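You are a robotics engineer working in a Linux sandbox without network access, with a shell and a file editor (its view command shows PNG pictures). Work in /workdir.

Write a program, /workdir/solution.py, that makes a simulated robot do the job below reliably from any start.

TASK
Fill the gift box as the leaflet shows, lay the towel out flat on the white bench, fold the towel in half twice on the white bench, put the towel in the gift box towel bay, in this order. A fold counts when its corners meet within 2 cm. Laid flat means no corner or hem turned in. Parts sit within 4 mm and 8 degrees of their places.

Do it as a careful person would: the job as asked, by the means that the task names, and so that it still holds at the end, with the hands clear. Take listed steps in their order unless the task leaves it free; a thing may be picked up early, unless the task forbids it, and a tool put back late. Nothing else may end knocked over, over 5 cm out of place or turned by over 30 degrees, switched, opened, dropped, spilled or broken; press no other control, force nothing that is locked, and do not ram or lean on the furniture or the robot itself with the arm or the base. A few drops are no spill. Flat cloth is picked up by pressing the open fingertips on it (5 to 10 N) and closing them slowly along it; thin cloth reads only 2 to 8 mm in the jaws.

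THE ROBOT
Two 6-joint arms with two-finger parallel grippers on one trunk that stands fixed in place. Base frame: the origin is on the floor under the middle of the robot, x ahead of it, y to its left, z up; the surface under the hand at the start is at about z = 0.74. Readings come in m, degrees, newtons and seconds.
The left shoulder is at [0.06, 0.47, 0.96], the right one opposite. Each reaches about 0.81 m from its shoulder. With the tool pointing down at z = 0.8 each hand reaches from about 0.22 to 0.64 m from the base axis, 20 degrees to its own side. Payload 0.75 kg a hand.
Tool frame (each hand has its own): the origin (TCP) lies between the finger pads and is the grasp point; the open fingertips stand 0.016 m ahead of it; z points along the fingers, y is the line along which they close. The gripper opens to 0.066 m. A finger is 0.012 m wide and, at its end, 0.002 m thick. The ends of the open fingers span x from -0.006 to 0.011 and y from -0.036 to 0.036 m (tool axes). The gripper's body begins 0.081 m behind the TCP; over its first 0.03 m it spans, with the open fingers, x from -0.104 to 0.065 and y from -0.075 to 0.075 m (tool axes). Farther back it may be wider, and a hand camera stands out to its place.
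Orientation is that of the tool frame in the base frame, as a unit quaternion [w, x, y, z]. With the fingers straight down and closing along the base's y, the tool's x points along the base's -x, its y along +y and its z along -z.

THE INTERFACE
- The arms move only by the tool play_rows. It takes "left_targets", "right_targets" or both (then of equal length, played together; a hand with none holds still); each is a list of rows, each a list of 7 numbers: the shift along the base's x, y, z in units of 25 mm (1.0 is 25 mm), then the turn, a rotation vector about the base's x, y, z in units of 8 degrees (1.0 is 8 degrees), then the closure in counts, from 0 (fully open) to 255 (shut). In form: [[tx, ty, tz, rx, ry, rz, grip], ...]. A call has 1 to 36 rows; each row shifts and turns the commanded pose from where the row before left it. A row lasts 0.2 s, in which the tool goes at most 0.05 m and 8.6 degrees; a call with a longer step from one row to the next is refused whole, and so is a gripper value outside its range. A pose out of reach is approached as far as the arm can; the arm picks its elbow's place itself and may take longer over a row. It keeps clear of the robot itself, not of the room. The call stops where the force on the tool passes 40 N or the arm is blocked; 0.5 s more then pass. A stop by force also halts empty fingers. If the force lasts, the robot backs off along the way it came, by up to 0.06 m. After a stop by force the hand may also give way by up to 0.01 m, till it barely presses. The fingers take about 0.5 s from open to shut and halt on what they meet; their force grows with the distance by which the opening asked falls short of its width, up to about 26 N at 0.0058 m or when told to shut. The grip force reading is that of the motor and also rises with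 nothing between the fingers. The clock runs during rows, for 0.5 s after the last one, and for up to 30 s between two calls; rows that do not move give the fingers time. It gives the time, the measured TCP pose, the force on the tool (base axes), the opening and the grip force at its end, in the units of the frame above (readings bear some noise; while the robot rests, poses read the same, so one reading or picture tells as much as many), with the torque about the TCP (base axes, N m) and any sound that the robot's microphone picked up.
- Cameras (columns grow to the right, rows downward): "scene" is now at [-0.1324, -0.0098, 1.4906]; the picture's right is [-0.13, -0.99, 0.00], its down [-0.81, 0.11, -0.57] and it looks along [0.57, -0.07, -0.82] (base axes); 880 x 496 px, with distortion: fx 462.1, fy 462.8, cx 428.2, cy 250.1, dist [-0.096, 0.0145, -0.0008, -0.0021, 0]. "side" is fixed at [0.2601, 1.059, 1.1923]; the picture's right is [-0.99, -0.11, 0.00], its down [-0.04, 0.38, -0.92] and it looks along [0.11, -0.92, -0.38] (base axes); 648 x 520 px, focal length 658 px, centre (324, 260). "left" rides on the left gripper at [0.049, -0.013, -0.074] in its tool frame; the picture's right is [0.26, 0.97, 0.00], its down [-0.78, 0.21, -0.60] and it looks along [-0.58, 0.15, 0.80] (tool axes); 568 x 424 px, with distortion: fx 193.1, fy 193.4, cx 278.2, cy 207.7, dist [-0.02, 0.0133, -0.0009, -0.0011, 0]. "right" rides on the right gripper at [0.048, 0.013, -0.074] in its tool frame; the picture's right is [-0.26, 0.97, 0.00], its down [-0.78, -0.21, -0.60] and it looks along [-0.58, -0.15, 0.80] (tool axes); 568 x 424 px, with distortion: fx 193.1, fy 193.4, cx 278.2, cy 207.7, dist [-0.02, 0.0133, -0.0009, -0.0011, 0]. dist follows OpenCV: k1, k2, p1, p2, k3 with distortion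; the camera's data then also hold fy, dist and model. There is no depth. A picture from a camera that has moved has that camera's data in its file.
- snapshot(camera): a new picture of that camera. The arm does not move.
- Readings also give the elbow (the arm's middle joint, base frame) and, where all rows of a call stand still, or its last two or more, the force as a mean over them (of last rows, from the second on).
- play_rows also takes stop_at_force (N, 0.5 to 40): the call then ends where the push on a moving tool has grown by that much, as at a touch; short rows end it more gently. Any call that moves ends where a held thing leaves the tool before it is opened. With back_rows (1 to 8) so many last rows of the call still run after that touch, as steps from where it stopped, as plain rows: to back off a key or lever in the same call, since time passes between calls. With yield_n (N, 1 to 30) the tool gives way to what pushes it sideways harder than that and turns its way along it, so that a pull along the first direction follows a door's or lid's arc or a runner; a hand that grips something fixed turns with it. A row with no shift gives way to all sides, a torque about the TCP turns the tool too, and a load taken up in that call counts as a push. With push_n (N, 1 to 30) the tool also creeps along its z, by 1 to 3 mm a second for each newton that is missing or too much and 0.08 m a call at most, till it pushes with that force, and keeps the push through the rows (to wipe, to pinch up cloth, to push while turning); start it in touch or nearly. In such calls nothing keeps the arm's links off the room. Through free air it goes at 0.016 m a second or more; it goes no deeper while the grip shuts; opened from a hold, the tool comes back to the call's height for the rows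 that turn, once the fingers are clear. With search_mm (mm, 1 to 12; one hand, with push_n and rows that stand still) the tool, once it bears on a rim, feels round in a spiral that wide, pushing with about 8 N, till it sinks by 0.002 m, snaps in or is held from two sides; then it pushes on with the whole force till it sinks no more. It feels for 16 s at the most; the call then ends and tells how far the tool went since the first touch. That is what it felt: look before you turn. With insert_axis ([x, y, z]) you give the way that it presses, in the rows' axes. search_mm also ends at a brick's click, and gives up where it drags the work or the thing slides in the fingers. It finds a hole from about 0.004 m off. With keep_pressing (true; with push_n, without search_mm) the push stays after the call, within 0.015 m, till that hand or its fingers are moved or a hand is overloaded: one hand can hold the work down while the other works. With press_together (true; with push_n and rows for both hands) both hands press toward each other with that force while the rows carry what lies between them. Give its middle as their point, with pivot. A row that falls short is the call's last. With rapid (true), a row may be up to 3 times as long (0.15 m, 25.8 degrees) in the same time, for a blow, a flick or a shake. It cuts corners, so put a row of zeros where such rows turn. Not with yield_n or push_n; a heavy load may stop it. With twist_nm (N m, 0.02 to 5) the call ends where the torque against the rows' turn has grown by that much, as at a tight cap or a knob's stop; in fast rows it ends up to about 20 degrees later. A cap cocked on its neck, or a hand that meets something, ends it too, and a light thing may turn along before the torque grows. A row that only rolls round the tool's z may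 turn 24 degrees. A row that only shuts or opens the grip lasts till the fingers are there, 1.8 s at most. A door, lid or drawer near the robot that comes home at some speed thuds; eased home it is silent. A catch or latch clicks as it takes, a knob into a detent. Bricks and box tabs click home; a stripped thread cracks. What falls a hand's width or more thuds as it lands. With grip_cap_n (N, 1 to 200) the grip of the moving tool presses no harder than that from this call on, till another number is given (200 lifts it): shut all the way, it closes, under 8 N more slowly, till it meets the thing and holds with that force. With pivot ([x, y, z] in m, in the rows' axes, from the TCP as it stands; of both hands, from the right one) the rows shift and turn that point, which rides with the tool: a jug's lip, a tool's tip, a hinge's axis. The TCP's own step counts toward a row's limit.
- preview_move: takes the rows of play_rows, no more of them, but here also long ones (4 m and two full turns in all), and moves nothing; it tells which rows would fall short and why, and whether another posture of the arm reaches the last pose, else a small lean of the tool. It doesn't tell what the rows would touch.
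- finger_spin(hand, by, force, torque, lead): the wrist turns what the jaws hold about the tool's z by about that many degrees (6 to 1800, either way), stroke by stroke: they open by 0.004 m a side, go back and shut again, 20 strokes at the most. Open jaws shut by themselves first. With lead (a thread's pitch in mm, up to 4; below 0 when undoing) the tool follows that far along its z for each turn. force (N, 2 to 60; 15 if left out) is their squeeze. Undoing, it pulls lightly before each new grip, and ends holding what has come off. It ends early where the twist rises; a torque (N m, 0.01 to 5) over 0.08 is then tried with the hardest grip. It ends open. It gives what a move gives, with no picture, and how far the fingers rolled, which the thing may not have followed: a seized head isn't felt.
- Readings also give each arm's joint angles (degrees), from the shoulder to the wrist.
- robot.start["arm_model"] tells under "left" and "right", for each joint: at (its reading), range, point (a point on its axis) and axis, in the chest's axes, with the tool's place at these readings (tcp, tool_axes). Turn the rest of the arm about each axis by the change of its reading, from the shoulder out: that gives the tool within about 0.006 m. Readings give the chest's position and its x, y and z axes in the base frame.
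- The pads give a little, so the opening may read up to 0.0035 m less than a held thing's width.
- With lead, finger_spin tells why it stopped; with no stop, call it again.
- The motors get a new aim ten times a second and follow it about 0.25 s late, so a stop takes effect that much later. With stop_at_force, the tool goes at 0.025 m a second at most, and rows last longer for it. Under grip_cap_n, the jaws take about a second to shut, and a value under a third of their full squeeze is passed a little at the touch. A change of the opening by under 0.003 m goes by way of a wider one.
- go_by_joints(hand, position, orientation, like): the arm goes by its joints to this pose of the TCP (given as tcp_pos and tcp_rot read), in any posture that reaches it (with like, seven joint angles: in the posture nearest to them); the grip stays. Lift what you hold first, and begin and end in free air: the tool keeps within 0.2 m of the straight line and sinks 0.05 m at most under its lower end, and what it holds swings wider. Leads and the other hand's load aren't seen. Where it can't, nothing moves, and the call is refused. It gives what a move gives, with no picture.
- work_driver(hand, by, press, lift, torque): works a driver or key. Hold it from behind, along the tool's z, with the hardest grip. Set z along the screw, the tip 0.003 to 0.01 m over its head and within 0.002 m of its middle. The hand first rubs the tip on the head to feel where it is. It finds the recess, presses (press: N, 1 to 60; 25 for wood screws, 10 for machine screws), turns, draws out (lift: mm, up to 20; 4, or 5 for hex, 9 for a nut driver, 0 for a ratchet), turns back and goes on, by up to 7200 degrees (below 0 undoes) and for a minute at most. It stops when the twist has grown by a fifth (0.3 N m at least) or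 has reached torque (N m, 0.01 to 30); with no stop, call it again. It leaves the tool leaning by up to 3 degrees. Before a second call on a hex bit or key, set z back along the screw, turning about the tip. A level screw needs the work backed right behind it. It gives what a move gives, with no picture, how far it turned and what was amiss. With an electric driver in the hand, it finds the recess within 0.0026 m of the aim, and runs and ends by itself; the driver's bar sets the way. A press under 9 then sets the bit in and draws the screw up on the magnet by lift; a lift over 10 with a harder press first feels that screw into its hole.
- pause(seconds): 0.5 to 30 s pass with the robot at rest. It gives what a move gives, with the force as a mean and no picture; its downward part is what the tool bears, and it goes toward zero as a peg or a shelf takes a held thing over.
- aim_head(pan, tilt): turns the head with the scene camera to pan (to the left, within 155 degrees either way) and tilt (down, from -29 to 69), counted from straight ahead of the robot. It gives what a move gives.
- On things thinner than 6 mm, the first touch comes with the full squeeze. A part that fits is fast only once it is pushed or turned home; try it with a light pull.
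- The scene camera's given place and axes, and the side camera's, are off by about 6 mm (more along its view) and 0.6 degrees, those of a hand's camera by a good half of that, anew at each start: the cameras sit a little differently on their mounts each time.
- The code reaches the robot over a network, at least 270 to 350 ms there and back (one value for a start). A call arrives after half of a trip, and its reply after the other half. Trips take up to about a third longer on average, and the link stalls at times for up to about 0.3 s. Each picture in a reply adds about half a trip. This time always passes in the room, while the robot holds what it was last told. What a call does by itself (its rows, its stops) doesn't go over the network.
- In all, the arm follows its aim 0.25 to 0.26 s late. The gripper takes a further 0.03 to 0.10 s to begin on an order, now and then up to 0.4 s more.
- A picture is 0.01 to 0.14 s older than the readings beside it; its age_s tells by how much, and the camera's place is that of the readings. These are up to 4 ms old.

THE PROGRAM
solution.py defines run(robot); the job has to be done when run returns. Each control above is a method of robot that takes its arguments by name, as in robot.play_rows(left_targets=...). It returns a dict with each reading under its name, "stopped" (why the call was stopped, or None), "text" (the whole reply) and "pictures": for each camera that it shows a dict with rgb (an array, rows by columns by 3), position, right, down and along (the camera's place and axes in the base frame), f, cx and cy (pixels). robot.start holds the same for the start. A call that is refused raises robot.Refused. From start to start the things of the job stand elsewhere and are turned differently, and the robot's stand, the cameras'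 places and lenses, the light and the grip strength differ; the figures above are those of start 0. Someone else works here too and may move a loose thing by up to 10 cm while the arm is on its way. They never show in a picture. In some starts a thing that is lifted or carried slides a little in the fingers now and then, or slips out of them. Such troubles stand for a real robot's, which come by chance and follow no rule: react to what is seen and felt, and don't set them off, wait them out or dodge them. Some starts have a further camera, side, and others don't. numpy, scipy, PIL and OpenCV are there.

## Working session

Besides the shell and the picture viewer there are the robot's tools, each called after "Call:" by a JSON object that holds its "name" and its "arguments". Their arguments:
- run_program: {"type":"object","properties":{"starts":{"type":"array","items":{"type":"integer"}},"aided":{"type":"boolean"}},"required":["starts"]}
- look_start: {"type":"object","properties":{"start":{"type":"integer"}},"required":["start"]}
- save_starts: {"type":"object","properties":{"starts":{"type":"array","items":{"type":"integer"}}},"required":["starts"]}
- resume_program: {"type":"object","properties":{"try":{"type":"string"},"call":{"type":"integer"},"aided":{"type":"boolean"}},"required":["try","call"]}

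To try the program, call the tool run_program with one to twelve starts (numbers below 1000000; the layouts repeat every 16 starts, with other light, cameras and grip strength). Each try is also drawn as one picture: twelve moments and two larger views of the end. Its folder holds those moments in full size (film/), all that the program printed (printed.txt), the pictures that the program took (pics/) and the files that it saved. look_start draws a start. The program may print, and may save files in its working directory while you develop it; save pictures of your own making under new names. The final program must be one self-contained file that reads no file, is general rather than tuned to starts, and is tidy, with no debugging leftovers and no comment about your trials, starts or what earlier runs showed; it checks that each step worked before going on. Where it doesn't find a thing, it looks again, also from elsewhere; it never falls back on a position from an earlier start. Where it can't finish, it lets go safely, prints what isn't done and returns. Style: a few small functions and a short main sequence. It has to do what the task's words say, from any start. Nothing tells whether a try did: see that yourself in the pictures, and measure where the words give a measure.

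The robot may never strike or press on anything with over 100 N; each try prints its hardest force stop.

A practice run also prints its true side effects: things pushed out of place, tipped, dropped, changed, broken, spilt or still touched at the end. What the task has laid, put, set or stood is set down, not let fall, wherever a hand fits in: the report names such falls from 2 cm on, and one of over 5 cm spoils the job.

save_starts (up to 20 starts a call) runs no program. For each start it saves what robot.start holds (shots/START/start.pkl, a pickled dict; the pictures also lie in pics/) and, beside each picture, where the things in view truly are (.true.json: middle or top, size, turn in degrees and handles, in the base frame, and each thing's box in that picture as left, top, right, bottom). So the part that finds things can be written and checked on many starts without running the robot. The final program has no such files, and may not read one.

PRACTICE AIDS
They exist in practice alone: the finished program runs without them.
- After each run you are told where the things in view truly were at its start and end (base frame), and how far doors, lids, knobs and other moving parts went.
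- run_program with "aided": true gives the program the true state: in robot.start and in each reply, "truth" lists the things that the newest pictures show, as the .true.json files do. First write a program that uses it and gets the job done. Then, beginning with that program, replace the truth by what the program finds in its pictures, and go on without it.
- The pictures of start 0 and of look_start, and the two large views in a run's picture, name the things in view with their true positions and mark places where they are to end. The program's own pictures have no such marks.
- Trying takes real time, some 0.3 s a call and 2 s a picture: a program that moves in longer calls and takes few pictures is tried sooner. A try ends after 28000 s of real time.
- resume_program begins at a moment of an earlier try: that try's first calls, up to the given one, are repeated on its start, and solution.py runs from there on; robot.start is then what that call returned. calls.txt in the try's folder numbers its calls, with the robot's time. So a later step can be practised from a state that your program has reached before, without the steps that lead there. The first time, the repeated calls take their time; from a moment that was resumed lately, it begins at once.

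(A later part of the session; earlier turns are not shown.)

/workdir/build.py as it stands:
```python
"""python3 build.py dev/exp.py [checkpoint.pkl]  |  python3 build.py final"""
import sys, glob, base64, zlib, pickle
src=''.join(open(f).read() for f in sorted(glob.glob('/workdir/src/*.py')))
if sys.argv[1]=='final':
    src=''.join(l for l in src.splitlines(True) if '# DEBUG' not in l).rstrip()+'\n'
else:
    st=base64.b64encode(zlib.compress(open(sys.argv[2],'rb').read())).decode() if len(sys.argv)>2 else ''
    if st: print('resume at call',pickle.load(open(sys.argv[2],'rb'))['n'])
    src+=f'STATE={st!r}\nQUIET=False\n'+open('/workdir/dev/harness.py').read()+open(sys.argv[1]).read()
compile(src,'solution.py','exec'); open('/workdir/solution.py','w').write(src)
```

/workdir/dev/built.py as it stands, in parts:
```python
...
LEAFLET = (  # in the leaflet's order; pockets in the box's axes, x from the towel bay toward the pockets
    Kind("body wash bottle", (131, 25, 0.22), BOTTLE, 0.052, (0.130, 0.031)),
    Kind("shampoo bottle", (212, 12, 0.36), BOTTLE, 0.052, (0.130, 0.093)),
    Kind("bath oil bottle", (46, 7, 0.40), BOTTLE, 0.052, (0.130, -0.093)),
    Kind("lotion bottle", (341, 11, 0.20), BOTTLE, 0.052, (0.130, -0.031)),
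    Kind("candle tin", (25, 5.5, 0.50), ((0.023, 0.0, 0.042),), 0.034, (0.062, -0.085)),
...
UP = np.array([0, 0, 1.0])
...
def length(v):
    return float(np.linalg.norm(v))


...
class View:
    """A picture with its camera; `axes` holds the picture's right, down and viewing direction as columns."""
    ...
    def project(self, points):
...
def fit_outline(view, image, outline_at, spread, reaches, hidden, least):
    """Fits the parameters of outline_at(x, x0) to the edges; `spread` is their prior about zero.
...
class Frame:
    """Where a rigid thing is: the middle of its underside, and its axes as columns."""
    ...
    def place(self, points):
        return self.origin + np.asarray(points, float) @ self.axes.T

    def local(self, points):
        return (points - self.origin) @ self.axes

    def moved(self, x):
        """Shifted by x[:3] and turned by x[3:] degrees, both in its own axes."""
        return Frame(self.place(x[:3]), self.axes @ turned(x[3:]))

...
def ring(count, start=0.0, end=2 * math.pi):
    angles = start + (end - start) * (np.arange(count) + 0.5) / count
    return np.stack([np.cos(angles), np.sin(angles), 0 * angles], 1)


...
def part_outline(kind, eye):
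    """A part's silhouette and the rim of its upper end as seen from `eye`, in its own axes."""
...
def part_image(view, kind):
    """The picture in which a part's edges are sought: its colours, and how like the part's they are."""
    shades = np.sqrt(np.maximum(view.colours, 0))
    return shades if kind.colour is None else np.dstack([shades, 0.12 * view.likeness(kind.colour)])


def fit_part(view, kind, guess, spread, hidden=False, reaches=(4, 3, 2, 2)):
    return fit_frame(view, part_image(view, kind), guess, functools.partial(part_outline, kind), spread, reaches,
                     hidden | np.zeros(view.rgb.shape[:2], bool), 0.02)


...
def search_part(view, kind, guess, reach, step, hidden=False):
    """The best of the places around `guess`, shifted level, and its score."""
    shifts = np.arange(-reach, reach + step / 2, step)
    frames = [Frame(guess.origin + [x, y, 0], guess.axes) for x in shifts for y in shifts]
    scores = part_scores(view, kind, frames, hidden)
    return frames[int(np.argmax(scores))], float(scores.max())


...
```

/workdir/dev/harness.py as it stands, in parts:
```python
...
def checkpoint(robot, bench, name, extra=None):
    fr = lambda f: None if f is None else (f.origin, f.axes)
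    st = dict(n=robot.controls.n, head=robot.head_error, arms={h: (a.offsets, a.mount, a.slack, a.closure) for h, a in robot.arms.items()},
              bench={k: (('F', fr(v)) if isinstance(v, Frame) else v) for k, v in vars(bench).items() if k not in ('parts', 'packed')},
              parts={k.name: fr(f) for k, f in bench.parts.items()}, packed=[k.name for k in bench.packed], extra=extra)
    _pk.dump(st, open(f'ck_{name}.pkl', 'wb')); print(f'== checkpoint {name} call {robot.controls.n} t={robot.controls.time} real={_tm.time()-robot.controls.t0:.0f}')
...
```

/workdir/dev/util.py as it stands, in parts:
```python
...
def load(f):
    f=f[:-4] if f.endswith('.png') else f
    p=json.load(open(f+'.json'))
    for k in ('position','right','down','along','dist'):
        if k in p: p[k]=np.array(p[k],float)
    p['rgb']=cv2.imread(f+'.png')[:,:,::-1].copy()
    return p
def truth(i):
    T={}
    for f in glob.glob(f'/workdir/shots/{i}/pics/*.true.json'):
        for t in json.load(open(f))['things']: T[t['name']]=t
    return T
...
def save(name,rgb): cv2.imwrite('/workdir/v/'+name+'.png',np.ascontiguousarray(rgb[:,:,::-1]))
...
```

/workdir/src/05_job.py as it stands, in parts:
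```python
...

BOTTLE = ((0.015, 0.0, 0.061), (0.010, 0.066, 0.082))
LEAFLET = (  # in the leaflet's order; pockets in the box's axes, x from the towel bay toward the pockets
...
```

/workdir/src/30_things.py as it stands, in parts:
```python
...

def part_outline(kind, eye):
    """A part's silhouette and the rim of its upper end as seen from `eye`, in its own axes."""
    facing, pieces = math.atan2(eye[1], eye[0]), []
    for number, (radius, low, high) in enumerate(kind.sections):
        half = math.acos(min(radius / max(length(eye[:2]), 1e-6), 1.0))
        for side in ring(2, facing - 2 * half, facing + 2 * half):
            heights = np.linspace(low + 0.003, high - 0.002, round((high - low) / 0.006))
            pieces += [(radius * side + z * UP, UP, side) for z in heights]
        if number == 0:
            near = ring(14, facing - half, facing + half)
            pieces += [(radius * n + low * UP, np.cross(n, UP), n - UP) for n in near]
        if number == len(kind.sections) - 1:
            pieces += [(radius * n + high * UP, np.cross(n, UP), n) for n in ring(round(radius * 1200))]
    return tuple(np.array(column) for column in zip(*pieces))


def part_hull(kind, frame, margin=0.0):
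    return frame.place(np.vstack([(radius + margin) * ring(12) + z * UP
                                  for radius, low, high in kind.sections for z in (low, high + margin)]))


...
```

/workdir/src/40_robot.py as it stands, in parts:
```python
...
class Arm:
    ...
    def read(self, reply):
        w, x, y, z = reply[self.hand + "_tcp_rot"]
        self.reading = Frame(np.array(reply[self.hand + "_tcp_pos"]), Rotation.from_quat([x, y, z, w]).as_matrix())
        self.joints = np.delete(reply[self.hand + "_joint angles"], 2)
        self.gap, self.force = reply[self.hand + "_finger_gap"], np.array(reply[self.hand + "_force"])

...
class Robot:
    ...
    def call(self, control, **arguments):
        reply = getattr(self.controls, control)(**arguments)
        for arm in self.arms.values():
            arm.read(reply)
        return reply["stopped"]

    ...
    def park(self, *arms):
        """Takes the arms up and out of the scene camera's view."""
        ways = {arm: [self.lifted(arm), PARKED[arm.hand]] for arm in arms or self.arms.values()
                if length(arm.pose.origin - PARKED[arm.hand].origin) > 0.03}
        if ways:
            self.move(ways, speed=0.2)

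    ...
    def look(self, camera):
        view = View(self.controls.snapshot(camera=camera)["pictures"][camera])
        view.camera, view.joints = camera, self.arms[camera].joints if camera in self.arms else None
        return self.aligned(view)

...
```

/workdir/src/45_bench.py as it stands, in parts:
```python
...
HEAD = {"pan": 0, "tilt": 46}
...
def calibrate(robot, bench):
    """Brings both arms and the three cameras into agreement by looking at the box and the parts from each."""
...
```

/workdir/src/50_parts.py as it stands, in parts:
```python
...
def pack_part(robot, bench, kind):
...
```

```bash
cd /workdir && cat src/50_parts.py dev/harness.py dev/e_items.py dev/lib.py dev/util.py; cat runs/007_start0/printed.txt; ls runs/007_start0 runs/005_start0
```

```text
# ---------------------------------------------------------------- filling the box

OVER_PARTS = BENCH + 0.115  # a TCP at this height passes over every part


def holding_pose(kind, frame, heading, lean):
    """The tool's pose with its pads on an upright part."""
    axes = tool(heading, lean)
    return Frame(frame.place([0, 0, kind.held_at]) - axes @ [PAD_MIDDLE, 0, 0.007], axes)


def best_heading(arm, kind, frame, lean, gap, obstacles):
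    """The cost and heading of the roomiest way to hold a part that stands there; None if there is none."""
    points, options = gripper_points(arm.hand, gap), []
    for turn in range(-120, 121, 10):
        heading = arm.azimuth(frame.origin) + turn
        pose = holding_pose(kind, frame, heading, lean)
        if arm.reaches(pose, 1.5) and arm.reaches(at_height(pose, OVER_PARTS + 0.06), 1.5):
            room = obstacles.room(pose.place(points))
            if room:
                options.append((abs(turn) / 100 + (4, 1.5, 0.5, 0)[room - 1], heading))
    return min(options, default=None)


def plan_carry(arm, kind, start, goal, obstacles):
    """The lean and the two headings with which this arm takes a part from start to goal; None if it can't."""
    options = []
    for lean in (0, 8, 15, 20, 25, 30, 35, 40):
        take = best_heading(arm, kind, start, lean, min(2 * kind.radius + 0.022, FULL_GAP), obstacles)
        put = take and best_heading(arm, kind, goal, lean, 2 * kind.radius + 0.008, obstacles)
        if put:
            options.append((take[0] + put[0] + (max(lean - 8, 4) / 18) ** 2, lean, take[1], put[1]))
    return min(options)[1:] if options else None


def relay_spots(robot, bench, heights):
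    """Free places that both arms reach, the best first."""
    free = cv2.distanceTransform((bench.area & (heights == 0)).astype(np.uint8), cv2.DIST_L2, 5) * Plan.CELL
    grid = Plan.grid()
    reach = np.maximum(*(np.linalg.norm(grid - shoulder(hand)[:2], axis=2) for hand in SIDE))
    worth = (np.minimum(free, 0.08) - 0.6 * np.maximum(reach, 0.55) - 9 * (free < 0.045)).astype(np.float32)
    for _ in range(6):
        cell = cv2.minMaxLoc(worth)[3]
        cv2.circle(worth, cell, 14, -9, -1)
        yield level_frame(Plan.places(cell))


def locate_part(robot, arm, bench, kind, guess, reach):
    """Finds an upright part near the guess with the hand's camera."""
    view = robot.look(arm.hand)
    hidden = view.robot_mask
    frame, score = search_part(view, kind, guess, reach, 0.001 + reach / 30, hidden)
    frame, share, _ = fit_part(view, kind, frame, (0.002, 0.002, 0.0007, 0.3, 0.3, 1e-3), hidden)
    print("  located", kind.name, (frame.origin - guess.origin) * 1000, round(score, 2), round(share, 2))  # DEBUG
    if score < 0.42 or share < 0.5:
        raise Trouble(f"the {kind.name} is not where it was seen")
    return level_frame(frame.origin)


def pick_part(robot, arm, bench, kind, heading, lean):
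    """Grips an upright part; returns its frame in tool axes."""
    frame, gap = bench.parts[kind], min(2 * kind.radius + 0.022, FULL_GAP)
    robot.travel(arm, at_height(holding_pose(kind, frame, heading, lean), OVER_PARTS), OVER_PARTS + 0.02, settle=1, gap=gap)
    frame = bench.parts[kind] = locate_part(robot, arm, bench, kind, frame, 0.015)
    goal = holding_pose(kind, frame, heading, lean)
    robot.move({arm: [at_height(goal, arm.pose.origin[2] - 0.004), goal]}, speed=0.06)
    robot.settle_at({arm: goal}, 0.0015, 2)
    frame = locate_part(robot, arm, bench, kind, frame, 0.006)
    robot.settle_at({arm: holding_pose(kind, frame, heading, lean)}, 0.0015, 2)
    robot.grip([arm], 0.0, rows=3)
    if not holds(arm, kind):
        raise Trouble(f"the fingers missed the {kind.name}")
    pose = arm.pose
    return Frame(pose.local(frame.origin) * [1, 0, 1], pose.axes.T)


def holds(arm, kind):
    return -0.005 < arm.gap - 2 * kind.radius < 0.002


def tool_for(held, goal, heading):
    """The tool's pose that brings a held thing to the goal, upright, with the fingers closing across the heading."""
    axes = goal.axes @ held.axes.T
    axes = rot("z", heading + 90 - bearing(axes[:, 1])) @ axes
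    return Frame(goal.origin - axes @ held.origin, axes)


def carry_part(robot, arm, kind, held, goal, heading, obstacles):
    """Carries the part just clear of what lies on the way, till it hangs over the goal."""
    end = tool_for(held, goal, heading)
    level = obstacles.level(arm, arm.pose, end, np.vstack([gripper_points(arm.hand, arm.gap), part_hull(kind, held)]))
    robot.travel(arm, end, level, speed=0.13, settle=1)
    if not holds(arm, kind):
        raise Trouble(f"the {kind.name} slipped out of the fingers")


def see_held(view, arm, kind, held):
    """Where the part now sits in the fingers, in tool axes."""
    pose = arm.pose
    guess = Frame(pose.place(held.origin), pose.axes @ held.axes)
    pivot, frames = guess.place([0, 0, kind.held_at]), []
    for swing, along, across in itertools.product((0, -24, -16, -8, 8, 16, 24), np.arange(-0.012, 0.005, 0.002),
                                                  np.arange(-0.006, 0.007, 0.002)):
        turn = turned(swing * pose.axes[:, 1])
        frames.append(Frame(pivot + turn @ (guess.origin - pivot) + along * UP + across * pose.axes[:, 0], turn @ guess.axes))
    frames.insert(len(frames) // 2, guess)
    hidden = view.robot_mask if kind.colour is None else view.robot_mask & (view.likeness(kind.colour) < 0.3)
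    scores = part_scores(view, kind, frames, hidden)
    starts = [guess, frames[int(np.argmax(scores))]]
    fits = [fit_part(view, kind, start, (0.002, 0.002, 0.0015, 2, 2, 1e-3), hidden) for start in starts]
    frame, share, _ = fits[fits[1][1] > fits[0][1] + 0.08]
    print("  held", (frame.origin - guess.origin) * 1000, turn_between(guess.axes, frame.axes), [round(f[1], 2) for f in fits])  # DEBUG
    return Frame(pose.local(frame.origin), pose.axes.T @ frame.axes) if share > 0.5 else held


def see_box(view, bench, hulls):
    """The box as this view shows it."""
    hidden = view.covered_by(*bench.hulls(), *hulls)
    box, share, edges = fit_box(view, bench.box, (0.004, 0.004, 0.001, 0.25, 0.25, 1.5), (8, 6, 4, 3, 2), hidden)
    print("  box", (box.origin - bench.box.origin) * 1000, turn_between(bench.box.axes, box.axes), round(share, 2), len(edges[0]))  # DEBUG
    if share < 0.5 or len(edges[0]) < 25:
        raise Trouble("the gift box is not where it was seen")
    return box


def insert_part(robot, arm, bench, kind, held, heading):
    """Lines the held part up with its pocket by the hand's camera and lowers it in."""
    def pose_at(height):
        pocket = bench.pocket(kind)
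        return tool_for(held, shifted(pocket, height * pocket.axes[:, 2]), heading)

    rim = INSERT_TOP - BOX_FLOOR
    for look in range(6):
        view = robot.look(arm.hand)
        held = see_held(view, arm, kind, held)
        part = Frame(arm.pose.place(held.origin), arm.pose.axes @ held.axes)
        bench.box = see_box(view, bench, [part_hull(kind, part, 0.002)])
        off = bench.pocket(kind).local(part.origin)
        print("  off", off * 1000)  # DEBUG
        if look and length(off[:2]) < 0.0015:
            break
        robot.move({arm: [pose_at(max(off[2] - 0.004, rim + 0.008)), pose_at(rim + 0.006)]}, speed=0.04)
        robot.settle_at({arm: pose_at(rim + 0.005)}, 0.0012, 2)
    for height in (0.003, 0.001, -0.002, -0.008):
        robot.move({arm: [pose_at(rim + height)]}, speed=0.02)
        print("  step", height, bench.pocket(kind).local(arm.pose.place(held.origin)) * 1000, arm.force)  # DEBUG
    if bench.pocket(kind).local(arm.pose.place(held.origin))[2] > rim - 0.0045:
        robot.call("play_rows", **{arm.hand + "_targets": [[0, 0, 0, 0, 0, 0, 255]] * 2}, push_n=7, search_mm=4, insert_axis=[0, 0, -1])
        print("  search", robot.controls.last["text"][-400:], bench.pocket(kind).local(arm.pose.place(held.origin)) * 1000)  # DEBUG
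    for _ in range(2):
        robot.move({arm: [at_height(arm.pose, pose_at(-0.001).origin[2])]}, speed=0.03)
        depth = bench.pocket(kind).local(arm.pose.place(held.origin))
        print("  down", depth * 1000, arm.force)  # DEBUG
        if depth[2] < 0.002:
            break
    if depth[2] > 0.008:
        raise Trouble(f"the {kind.name} does not go into its pocket")


def let_go_of_part(robot, arm, kind):
    robot.grip([arm], 2 * kind.radius + 0.008)
    robot.move({arm: [at_height(arm.pose, OVER_PARTS)]}, speed=0.1)


def stand_part(robot, arm, bench, kind, held, spot, heading):
    """Sets the held part down on the bench."""
    held = see_held(robot.look(arm.hand), arm, kind, held)
    robot.move({arm: [tool_for(held, shifted(spot, 0.006 * UP), heading)]}, speed=0.04)
    for _ in range(2):
        robot.move({arm: [tool_for(held, shifted(spot, -0.001 * UP), heading)]}, speed=0.03)
    bench.parts[kind] = level_frame(arm.pose.place(held.origin))
    let_go_of_part(robot, arm, kind)


def relay_part(robot, bench, kind, obstacles):
    """Has the left hand bring a part to where the right one reaches it."""
    for spot in relay_spots(robot, bench, bench.heights(kind)):
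        way = plan_carry(robot.left, kind, bench.parts[kind], spot, obstacles)
        if way and plan_carry(robot.right, kind, spot, bench.pocket(kind), obstacles):
            robot.park(robot.right)
            held = pick_part(robot, robot.left, bench, kind, way[1], way[0])
            carry_part(robot, robot.left, kind, held, shifted(spot, 0.015 * UP), way[2], obstacles)
            stand_part(robot, robot.left, bench, kind, held, spot, way[2])
            return robot.park(robot.left)
    raise Trouble(f"neither hand has a way to take the {kind.name}")


def pack_part(robot, bench, kind):
    arm, obstacles = robot.right, Obstacles(bench.heights(kind))
    if kind not in bench.parts:
        raise Trouble(f"the {kind.name} is not to be seen")
    way = plan_carry(arm, kind, bench.parts[kind], bench.pocket(kind), obstacles)
    if way is None:
        relay_part(robot, bench, kind, obstacles)
        way = plan_carry(arm, kind, bench.parts[kind], bench.pocket(kind), obstacles)
    if way is None:
        raise Trouble(f"the right hand has no way to take the {kind.name}")
    lean, take, put = way
    print(kind.name, way)  # DEBUG
    held = pick_part(robot, arm, bench, kind, take, lean)
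    del bench.parts[kind]
    carry_part(robot, arm, kind, held, shifted(bench.pocket(kind), 0.036 * UP), put, obstacles)
    insert_part(robot, arm, bench, kind, held, put)
    let_go_of_part(robot, arm, kind)
    bench.packed.add(kind)


import pickle as _pk, time as _tm, traceback as _tb
np.set_printoptions(precision=2, suppress=True, linewidth=170)
class Rec:
    """dev proxy: counts calls, logs replies"""
    def __init__(s, r, n=0):
        s.r, s.start, s.n, s.log, s.Refused, s.t0, s.last, s.truth = r, r.start, n, [], r.Refused, _tm.time(), r.start, {}
        s.time = r.start.get('time_s', 0); s.note(r.start)
    def note(s, o):
        for t in o.get('truth') or []: s.truth[t['name']] = t
    def __getattr__(s, name):
        def f(**a):
            o = getattr(s.r, name)(**a); s.n += 1; s.note(o)
            if 'time_s' in o: s.last = o; s.time = o['time_s']
            if o.get('stopped'): print('   [call', s.n, 'stopped:', o['stopped'], ']')
            s.log.append((s.n, name, a, {k: ({c: {x: y for x, y in p.items() if x != 'rgb'} for c, p in v.items()} if k == 'pictures' else v) for k, v in o.items()}))
            return o
        return f
_look = Robot.look
_views = []
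def _look2(self, camera):
    v = _look(self, camera); c = self.controls
    cv2.imwrite(f'v{c.n:04d}_{camera}.png', v.rgb[:, :, ::-1])
    _views.append(dict(n=c.n, camera=camera, eye=v.eye, axes=v.axes, lens=v.lens, dist=v.dist, given=v.given, joints=v.joints, truth=dict(c.truth),
                       pose={h: (a.pose.origin, a.pose.axes, a.gap) for h, a in self.arms.items()}))
    print(f'   [pic {c.n} {camera} t={c.time} real={_tm.time()-c.t0:.0f}]')
    return v
Robot.look = _look2
def checkpoint(robot, bench, name, extra=None):
    fr = lambda f: None if f is None else (f.origin, f.axes)
    st = dict(n=robot.controls.n, head=robot.head_error, arms={h: (a.offsets, a.mount, a.slack, a.closure) for h, a in robot.arms.items()},
              bench={k: (('F', fr(v)) if isinstance(v, Frame) else v) for k, v in vars(bench).items() if k not in ('parts', 'packed')},
              parts={k.name: fr(f) for k, f in bench.parts.items()}, packed=[k.name for k in bench.packed], extra=extra)
    _pk.dump(st, open(f'ck_{name}.pkl', 'wb')); print(f'== checkpoint {name} call {robot.controls.n} t={robot.controls.time} real={_tm.time()-robot.controls.t0:.0f}')
def restore(controls, st):
    robot, bench = Robot(Rec(controls, st['n'])), Bench(); K = {k.name: k for k in LEAFLET}
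    robot.head_error = st['head']
    for h, v in st['arms'].items(): a = robot.arms[h]; a.offsets, a.mount, a.slack, a.closure = v
    for k, v in st['bench'].items(): setattr(bench, k, Frame(*v[1]) if isinstance(v, tuple) and v and isinstance(v[0], str) and v[0] == 'F' else v)
    bench.parts = {K[n]: Frame(*f) for n, f in st['parts'].items()}; bench.packed = {K[n] for n in st['packed']}
    return robot, bench
def run(controls):
    if STATE:
        import base64, zlib
        st = _pk.loads(zlib.decompress(base64.b64decode(STATE))); robot, bench = restore(controls, st); extra = st['extra']
    else:
        robot, bench, extra = Robot(Rec(controls)), Bench(), None
    try: experiment(robot, bench, extra)
    except Exception: print(_tb.format_exc()[-1500:])
    _pk.dump(robot.controls.log, open('log.pkl', 'wb')); _pk.dump(_views, open('views.pkl', 'wb'))
    print(f'end t={robot.controls.time} real={_tm.time()-robot.controls.t0:.0f}')
    if QUIET: print('\n' * 1 + ' ' * 3000)
def experiment(robot, bench, extra):
    robot.call('aim_head', **HEAD)
    calibrate(robot, bench)
    T = robot.controls.truth
    print('head', robot.head_error*[1000,1000,1000,1,1,1])
    for a in robot.arms.values(): print(a.hand, a.offsets, a.mount*[1000,1000,1000,1,1,1])
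    if T:
        print('box err', (bench.box.origin[:2]-T['gift box']['centre'][:2])*1000, [((f.origin[:2]-T[k.name]['centre'][:2])*1000).round(1) for k, f in bench.parts.items()])
    checkpoint(robot, bench, 'cal')
    for kind in LEAFLET:
        pack_part(robot, bench, kind)
    robot.park()
    checkpoint(robot, bench, 'items')
    robot.look('scene')
import glob, sys, types, json, pickle
sys.path.insert(0,'/workdir/dev')
import util
from util import load, truth, save, grid
_src=''.join(open(f).read() for f in sorted(glob.glob('/workdir/src/*.py')))
open('/workdir/dev/built.py','w').write(_src)
from built import *
np.set_printoptions(precision=3,suppress=True,linewidth=170)
NAMES={'blue':'shampoo bottle','green':'body wash bottle','pink':'lotion bottle','yellow':'bath oil bottle','purple':'bath salt jar','white':'hand cream jar','orange':'candle tin'}
def scene_pic(i): return load(sorted(glob.glob(f'/workdir/runs/003_start{i}/pics/*scene.png'))[1])
import cv2, numpy as np, json, glob, pickle
def load(f):
    f=f[:-4] if f.endswith('.png') else f
    p=json.load(open(f+'.json'))
    for k in ('position','right','down','along','dist'):
        if k in p: p[k]=np.array(p[k],float)
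    p['rgb']=cv2.imread(f+'.png')[:,:,::-1].copy()
    return p
def truth(i):
    T={}
    for f in glob.glob(f'/workdir/shots/{i}/pics/*.true.json'):
        for t in json.load(open(f))['things']: T[t['name']]=t
    return T
def proj(p,X):
    X=np.asarray(X,float); R=np.array([p['right'],p['down'],p['along']])
    c=(X-p['position'])@R.T
    x,y=c[...,0]/c[...,2],c[...,1]/c[...,2]
    k1,k2,p1,p2,k3=p.get('dist',[0]*5)
    r2=x*x+y*y; s=1+k1*r2+k2*r2*r2+k3*r2**3
    xd=x*s+2*p1*x*y+p2*(r2+2*x*x); yd=y*s+p1*(r2+2*y*y)+2*p2*x*y
    return np.stack([p['f']*xd+p['cx'],p.get('fy',p['f'])*yd+p['cy']],-1)
def warp(p,o,u,v,w,h):
    jj,ii=np.meshgrid(np.arange(w),np.arange(h))
    X=np.array(o)+jj[...,None]*np.array(u)+ii[...,None]*np.array(v)
    m=proj(p,X).astype(np.float32)
    return cv2.remap(p['rgb'],m[...,0],m[...,1],cv2.INTER_CUBIC)
def save(name,rgb): cv2.imwrite('/workdir/v/'+name+'.png',np.ascontiguousarray(rgb[:,:,::-1]))
def grid(ims,n):
    h=max(i.shape[0] for i in ims); w=max(i.shape[1] for i in ims)
    ims=[np.pad(i,((0,h-i.shape[0]),(0,w-i.shape[1]),(0,0))) for i in ims]
    while len(ims)%n: ims.append(np.zeros_like(ims[0]))
    return np.vstack([np.hstack(ims[i:i+n]) for i in range(0,len(ims),n)])
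   [pic 3 scene t=5.2 real=9]
   [pic 5 right t=9.9 real=16]
   [pic 7 right t=15.3 real=24]
   [pic 9 right t=20.7 real=32]
   [pic 11 right t=24.1 real=37]
   [pic 14 left t=34.9 real=51]
   [pic 16 left t=38.4 real=56]
   [pic 18 left t=41.9 real=62]
   [pic 20 scene t=46.2 real=69]
   [pic 21 scene t=46.2 real=76]
head [ 1.33 -6.62 -1.29  0.38 -0.41  0.63]
left [ 0.1  -0.3  -0.01  0.54 -0.28  3.34] [ 6.79  2.81 -3.47  0.09  0.45 -0.09]
right [ 0.64 -0.36  0.18 -2.24  0.14  2.39] [ 2.56 -0.27 -2.31 -0.14  0.08  0.02]
box err [ 0.84 -3.31] [array([ 1.5, -2.5]), array([-0.5, -4. ]), array([ 2. , -2.5]), array([ 0.5, -3. ]), array([ 1.5, -3.5]), array([ 1.5, -2. ]), array([ 2., -3.])]
== checkpoint cal call 21 t=46.2 real=76
body wash bottle (8, 45.171646519193956, 10.683174986962587)
   [pic 23 right t=56.2 real=86]
  located body wash bottle [-0.11  2.47  0.24] 0.85 0.54
   [pic 27 right t=61.5 real=94]
  located body wash bottle [0.52 0.2  0.53] 0.74 0.44
Traceback (most recent call last):
  File "solution.py", line 1157, in run
    try: experiment(robot, bench, extra)
         ~~~~~~~~~~^^^^^^^^^^^^^^^^^^^^^
  File "solution.py", line 1172, in experiment
    pack_part(robot, bench, kind)
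    ~~~~~~~~~^^^^^^^^^^^^^^^^^^^^
  File "solution.py", line 1101, in pack_part
    held = pick_part(robot, arm, bench, kind, take, lean)
  File "solution.py", line 969, in pick_part
    frame = locate_part(robot, arm, bench, kind, frame, 0.006)
  File "solution.py", line 957, in locate_part
    raise Trouble(f"the {kind.name} is not where it was seen")
<run_path>.Trouble: the body wash bottle is not where it was seen

end t=61.5 real=94
runs/005_start0:
calls.txt
film
film.png
log.pkl
pics
printed.txt
solution.py

runs/007_start0:
calls.txt
ck_cal.pkl
film
film.png
log.pkl
pics
printed.txt
solution.py
v0003_scene.png
v0005_right.png
v0007_right.png
v0009_right.png
v0011_right.png
v0014_left.png
v0016_left.png
v0018_left.png
v0020_scene.png
v0021_scene.png
v0023_right.png
v0027_right.png
views.pkl
```

```bash
cd /workdir && cat >> dev/lib.py <<'EOF'
K={k.name:k for k in LEAFLET}
def views(run):
    out={}
    for d in pickle.load(open(f'/workdir/runs/{run}/views.pkl','rb')):
        v=View.__new__(View); v.rgb=cv2.imread(f"/workdir/runs/{run}/v{d['n']:04d}_{d['camera']}.png")[:,:,::-1].copy()
        v.eye,v.axes,v.lens,v.dist,v.given,v.joints,v.camera=d['eye'],d['axes'],d['lens'],d['dist'],d['given'],d['joints'],d['camera']
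        v.truth=d['truth']; v.pose={h:Frame(p[0],p[1]) for h,p in d['pose'].items()}; v.gap={h:p[2] for h,p in d['pose'].items()}
        out[d['n']]=v
    return out
def zoom(view,centre,half,scale,marks=()):
    x,y=int(centre[0])-half,int(centre[1])-half
    M=np.array([[scale,0,-(x-0.5)*scale-0.5],[0,scale,-(y-0.5)*scale-0.5]],float)
    im=cv2.warpAffine(view.rgb,M,(2*half*scale,2*half*scale),flags=cv2.INTER_CUBIC)
    for px,col in marks:
        for p in np.reshape(px,(-1,2)):
            q=M@[p[0],p[1],1]
            if np.abs(q).max()<9999: cv2.circle(im,(int(round(q[0])),int(round(q[1]))),1,col,-1)
    return im
EOF
cat > dev/t1.py <<'EOF'
from lib import *
V=views('007_start0'); ims=[]
st=pickle.load(open('/workdir/runs/007_start0/ck_cal.pkl','rb'))
k=K['body wash bottle']; g=Frame(*st['parts'][k.name])
for n in (23,27):
    v=V[n]
    f,s=search_part(v,k,g,0.01,0.001,v.robot_mask)
    f,share,e=fit_part(v,k,f,(0.002,0.002,0.0007,0.3,0.3,1e-3),v.robot_mask)
    px=v.project(f.place(part_outline(k,f.local(v.eye))[0]))
    ims.append(zoom(v,px.mean(0),50 if n==23 else 100,10 if n==23 else 5,[(px,(255,0,0)),(e[1],(255,255,0))]))
save('a',np.hstack(ims))
EOF
rm -f v/a.png; cd dev && python3 t1.py
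```

```text
(no output)
```

View /workdir/v/a.png

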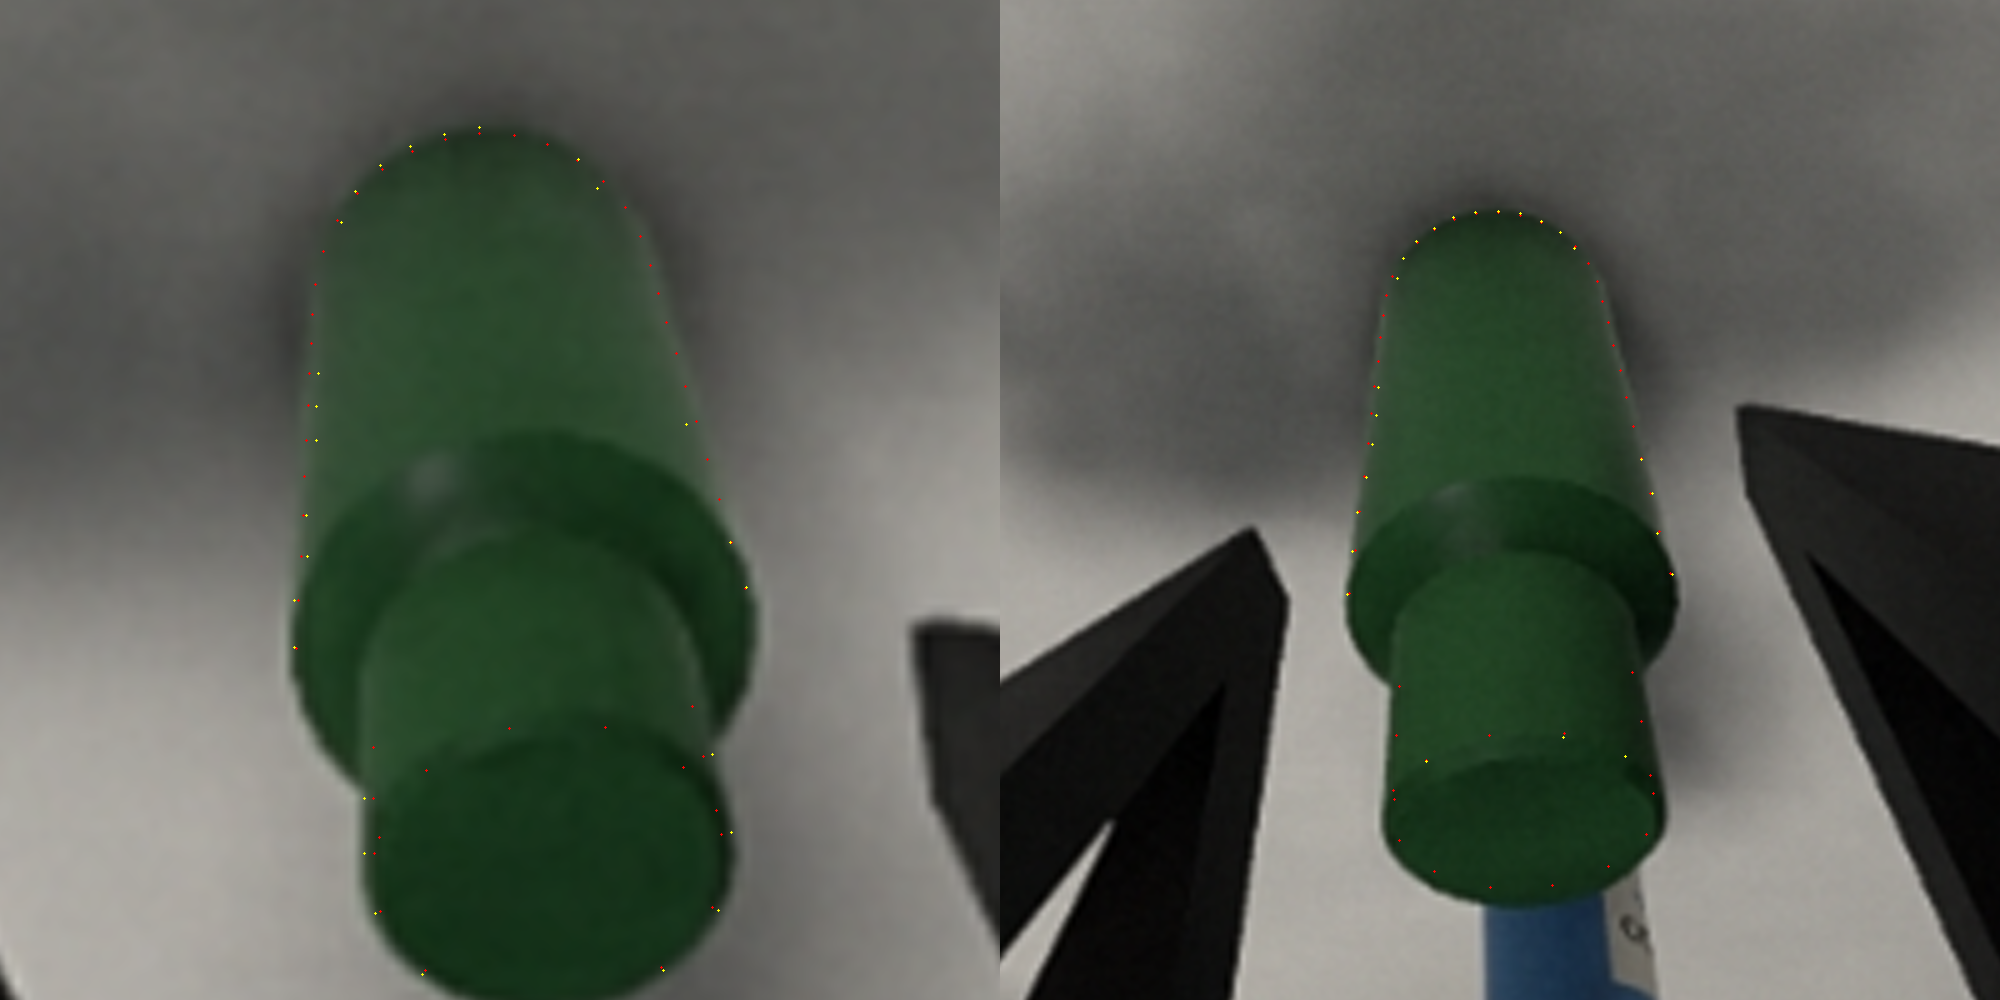

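```bash
cd /workdir && cat > dev/t2.py <<'EOF'
from lib import *
import dataclasses
V=views('007_start0'); ims=[]
st=pickle.load(open('/workdir/runs/007_start0/ck_cal.pkl','rb'))
k=K['body wash bottle']; g=Frame(*st['parts'][k.name])
print(V[23].truth.keys()); print({n:t.get('size') for n,t in V[23].truth.items()})
for n in (23,27):
    v=V[n]
    f,s=search_part(v,k,g,0.01,0.001,v.robot_mask)
    f,share,e=fit_part(v,k,f,(0.002,0.002,0.0007,0.3,0.3,1e-3),v.robot_mask)
    def oa(x,x0):
        fr=f.moved(np.r_[x[:3],0,0,0]); eye=f.local(v.eye)
        rb,hs,rc,hc=np.array([0.015,0.060,0.0107,0.082])+x[3:]
        facing=math.atan2(eye[1],eye[0]); P=[]
        for r,lo,hi in ((rb,0,hs),(rc,hs+0.008,hc)):
            half=math.acos(r/length(eye[:2]))
            for side in ring(2,facing-2*half,facing+2*half):
                P+=[(r*side+z*UP,UP,side) for z in np.linspace(lo+0.003,hi-0.002,8)]
        half=1.2
        P+=[(rb*m,np.cross(m,UP),m-UP) for m in ring(14,facing-half,facing+half)]
        P+=[(rb*m+hs*UP,np.cross(m,UP),m) for m in ring(20,facing-1.9,facing+1.9)]
        P+=[(rc*m+hc*UP,np.cross(m,UP),m) for m in ring(20,facing+1.3,facing+2*math.pi-1.3)]
        p,t,o=(np.array(c) for c in zip(*P))
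        return fr.place(p),t,o
    x,share,e=fit_outline(v,part_image(v,k),oa,(0.002,0.002,0.0007,0.0001,0.003,0.001,0.002),(6,4,3,2,2),v.robot_mask,0.02)
    print(n,x*1000+[0,0,0,15,60,10.7,82],share)
    px=v.project(oa(x,x)[0])
    ims.append(zoom(v,px.mean(0),55 if n==23 else 110,6 if n==23 else 3,[(px,(255,0,0)),(e[1],(255,255,0))]))
save('a',np.hstack(ims))
EOF
rm -f v/a.png; cd dev && python3 t2.py
```

```text
dict_keys(['gift box', 'shampoo bottle', 'body wash bottle', 'lotion bottle', 'bath oil bottle', 'bath salt jar', 'hand cream jar', 'candle tin', 'towel', 'white bench', 'gift box towel bay', 'towel tray', 'grey lead', 'grey plug', 'leaflet'])
{'gift box': [0.33, 0.266, 0.036], 'shampoo bottle': [0.03, 0.03, 0.082], 'body wash bottle': [0.03, 0.03, 0.082], 'lotion bottle': [0.03, 0.03, 0.082], 'bath oil bottle': [0.03, 0.03, 0.082], 'bath salt jar': [0.042, 0.042, 0.052], 'hand cream jar': [0.042, 0.042, 0.046], 'candle tin': [0.046, 0.046, 0.042], 'towel': None, 'white bench': [1.19, 0.69], 'gift box towel bay': [0.182, 0.258], 'towel tray': [0.21, 0.27, 0.022], 'grey lead': None, 'grey plug': [0.02, 0.012, 0.045], 'leaflet': [0.42, 0.193, 0.265]}
23 [-0.337 -0.221 -0.04  15.002 58.081 10.536 82.208] 0.813953488372093
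27 [-0.238 -0.111  0.216 15.03  58.921 10.562 83.059] 0.9186046511627907
```

View /workdir/v/a.png

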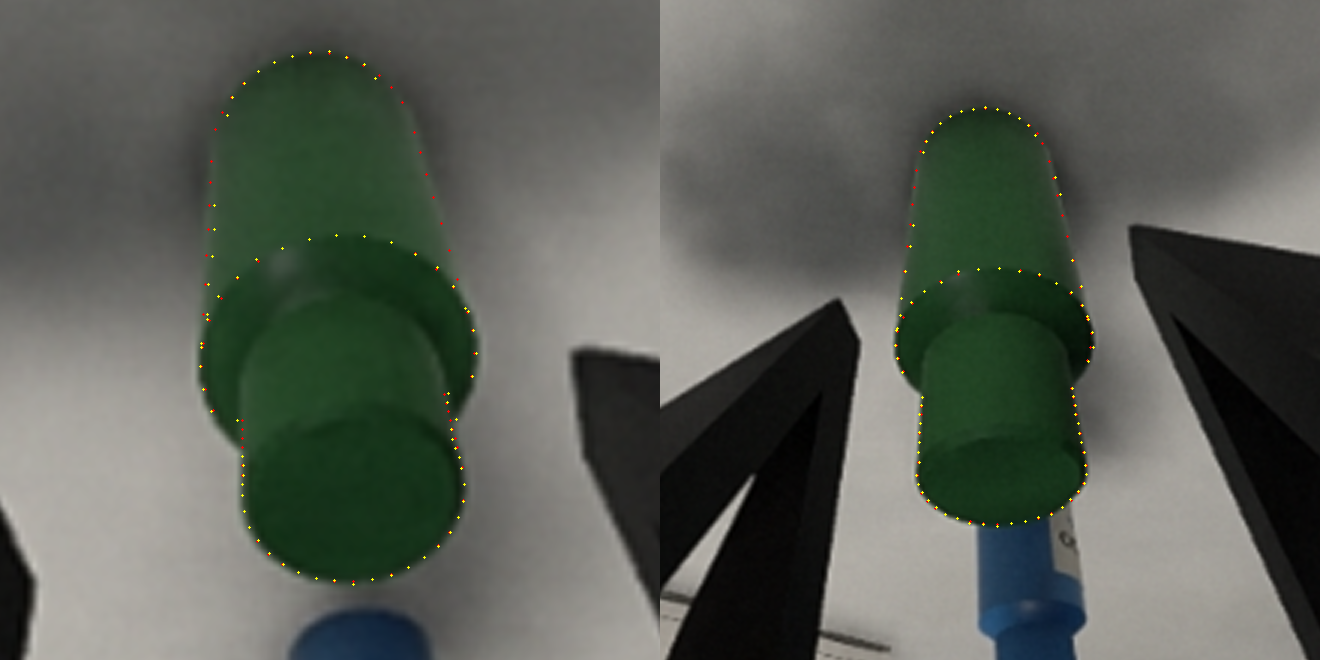

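```bash
cd /workdir && python3 - <<'EOF'
import re
p='src/05_job.py'; s=open(p).read()
s=s.replace("BOTTLE = ((0.015, 0.0, 0.061), (0.010, 0.066, 0.082))","BOTTLE = ((0.015, 0.0, 0.058), (0.0105, 0.066, 0.082))")
open(p,'w').write(s)
p='src/30_things.py'; s=open(p).read()
a=s.index("def part_outline"); b=s.index("def part_hull")
s=s[:a]+'''def part_outline(kind, eye):
    """A part's silhouette and the rims of its sections as seen from `eye`, in its own axes."""
    facing, pieces = math.atan2(eye[1], eye[0]), []
    for number, (radius, low, high) in enumerate(kind.sections):
        half = math.acos(min(radius / max(length(eye[:2]), 1e-6), 1.0))
        for side in ring(2, facing - 2 * half, facing + 2 * half):
            heights = np.linspace(low + 0.003, high - 0.002, round((high - low) / 0.006))
            pieces += [(radius * side + z * UP, UP, side) for z in heights]
        if number == 0:
            near = ring(14, facing - half, facing + half)
            pieces += [(radius * n + low * UP, np.cross(n, UP), n - UP) for n in near]
        arc = math.pi if number == len(kind.sections) - 1 else 1.8
        rim = ring(round(radius * 500 * arc), facing - arc, facing + arc)
        pieces += [(radius * n + high * UP, np.cross(n, UP), n) for n in rim]
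    return tuple(np.array(column) for column in zip(*pieces))


'''+s[b:]
open(p,'w').write(s)
p='src/50_parts.py'; s=open(p).read()
s=s.replace("if score < 0.42 or share < 0.5:","if score < 0.3 or share < 0.2:")
open(p,'w').write(s)
EOF
cat > dev/e_items.py <<'EOF'
def experiment(robot, bench, extra):
    if bench.box is None:
        robot.call('aim_head', **HEAD)
        calibrate(robot, bench)
        T = robot.controls.truth
        print('head', robot.head_error*[1000,1000,1000,1,1,1])
        for a in robot.arms.values(): print(a.hand, a.offsets, a.mount*[1000,1000,1000,1,1,1])
        if T:
            print('box err', (bench.box.origin[:2]-T['gift box']['centre'][:2])*1000, [((f.origin[:2]-T[k.name]['centre'][:2])*1000).round(1) for k, f in bench.parts.items()])
        checkpoint(robot, bench, 'cal')
    for kind in LEAFLET:
        if kind not in bench.packed:
            pack_part(robot, bench, kind)
            checkpoint(robot, bench, 'p%d' % len(bench.packed))
    robot.park()
    checkpoint(robot, bench, 'items')
    robot.look('scene')
EOF
python3 build.py dev/e_items.py runs/007_start0/ck_cal.pkl
```

```text
resume at call 21
```

Call:
{"name": "resume_program", "arguments": {"try": "007_start0", "call": 21, "aided": true}}

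```text
start 0: the program ran to its end; ended at 72 s after 11 calls; force stops 0; side effects: gift wash is still touched; picture: runs/008_start0/film.png
truly, at the start (base frame, m): gift box middle [0.45, -0.369, 0.758], turned -173.0 degrees; shampoo bottle middle [0.556, 0.012, 0.781], turned -158.0 degrees; body wash bottle middle [0.474, -0.049, 0.781], turned 112.0 degrees; lotion bottle middle [0.564, -0.171, 0.781], turned 162.0 degrees; bath oil bottle middle [0.348, 0.114, 0.781], turned 98.0 degrees; bath salt jar middle [0.326, -0.02, 0.766], turned -52.0 degrees; hand cream jar middle [0.459, -0.162, 0.763], turned -168.0 degrees; candle tin middle [0.445, 0.122, 0.761], turned -161.0 degrees; towel middle [0.457, 0.279, 0.773], its own corners [[0.359, 0.289, 0.747], [0.447, 0.339, 0.747], [0.6, 0.235, 0.757], [0.488, 0.351, 0.798]], 23% lying open; white bench top [0.59, -0.08, 0.74], turned -90.0 degrees; gift box towel bay top [0.519, -0.36, 0.744], turned -173.0 degrees; towel tray middle [0.476, 0.334, 0.751], turned -75.0 degrees
truly, at the end (base frame, m): gift box middle [0.45, -0.369, 0.758], turned -173.0 degrees; shampoo bottle middle [0.556, 0.012, 0.781], turned -158.0 degrees; body wash bottle middle [0.324, -0.415, 0.838], turned 77.0 degrees; lotion bottle middle [0.564, -0.171, 0.781], turned 162.0 degrees; bath oil bottle middle [0.348, 0.114, 0.781], turned 98.0 degrees; bath salt jar middle [0.326, -0.02, 0.766], turned -52.0 degrees; hand cream jar middle [0.459, -0.162, 0.763], turned -168.0 degrees; candle tin middle [0.445, 0.122, 0.761], turned -161.0 degrees; towel middle [0.457, 0.279, 0.773], its own corners [[0.359, 0.289, 0.747], [0.447, 0.339, 0.747], [0.6, 0.235, 0.757], [0.488, 0.351, 0.798]], 23%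 lying open; white bench top [0.59, -0.08, 0.74], turned -90.0 degrees; gift box towel bay top [0.519, -0.36, 0.744], turned -173.0 degrees
body wash bottle (8, 45.171646519193956, 10.683174986962587)
   [pic 23 right t=55.6 real=7]
  located body wash bottle [-0.04  2.33  0.2 ] 0.82 0.73
   [pic 27 right t=61.0 real=13]
  located body wash bottle [-0.2   0.46  1.4 ] 0.76 0.77
   [pic 32 right t=71.3 real=26]
Traceback (most recent call last):
  File "solution.py", line 1158, in run
    try: experiment(robot, bench, extra)
         ~~~~~~~~~~^^^^^^^^^^^^^^^^^^^^^
  File "solution.py", line 1175, in experiment
    pack_part(robot, bench, kind)
    ~~~~~~~~~^^^^^^^^^^^^^^^^^^^^
  File "solution.py", line 1105, in pack_part
    insert_part(robot, arm, bench, kind, held, put)
    ~~~~~~~~~~~^^^^^^^^^^^^^^^^^^^^^^^^^^^^^^^^^^^^
  File "solution.py", line 1037, in insert_part
    held = see_held(view, arm, kind, held)
  File "solution.py", line 1013, in see_held
    frame, share, _ = fits[fits[1][1] > fits[0][1] + 0.08]
                      ~~~~^^^^^^^^^^^^^^^^^^^^^^^^^^^^^^^^
TypeError: list indices must be integers or slices, not numpy.bool

end t=71.3 real=26
```

```bash
cd /workdir && sed -i 's/frame, share, _ = fits\[fits\[1\]\[1\] > fits\[0\]\[1\] + 0.08\]/frame, share, _ = fits[1] if fits[1][1] > fits[0][1] + 0.08 else fits[0]/' src/50_parts.py && cat > dev/t3.py <<'EOF'
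from lib import *
L=pickle.load(open(f'/workdir/runs/{sys.argv[1]}/log.pkl','rb'))
h=sys.argv[2] if len(sys.argv)>2 else 'right'
for n,name,a,o in L:
    if name=='play_rows' and h+'_targets' in a:
        r=np.array(a[h+'_targets']); print(n,len(r),'sum',r[:,:3].sum(0)*25,'pos',np.array(o[h+'_tcp_pos'])*1000,'F',o[h+'_force'],o[h+'_finger_gap'],o['time_s'],o['stopped'])
    else: print(n,name)
EOF
cd dev; python3 t3.py 008_start0
```

```text
22 23 sum [ 232.119  609.178 -177.092] pos [474.7 -55.5 840.4] F [-8.0, -9.1, 0.8] 0.0522 55.6 None
23 snapshot
24 6 sum [ -0.127   5.531 -48.511] pos [475.1 -48.4 795.8] F [0.8, 0.9, 3.7] 0.0522 58.4 None
25 2 sum [ 4.982 -1.45   0.951] pos [473.6 -49.7 791.3] F [-14.2, -12.3, 2.2] 0.0522 59.8 None
26 2 sum [ 5.678  4.363 15.297] pos [477.8 -46.3 798.8] F [-9.6, -8.0, -1.2] 0.0522 61.0 None
27 snapshot
28 2 sum [-4.705  1.66  -3.577] pos [479.2 -45.7 798.5] F [8.8, 8.2, -0.3] 0.0522 62.9 None
29 2 sum [-1.996 -1.047 -1.758] pos [477.6 -47.6 795.4] F [10.1, 10.6, -0.8] 0.0522 64.3 None
30 4 sum [0 0 0] pos [476.6 -48.5 792.4] F [8.8, 7.4, 0.8] 0.0286 66.2 None
31 21 sum [-151.68  -373.178   34.834] pos [ 327.5 -414.8  847.7] F [0.6, 0.3, 3.0] 0.0286 71.3 None
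32 snapshot
```

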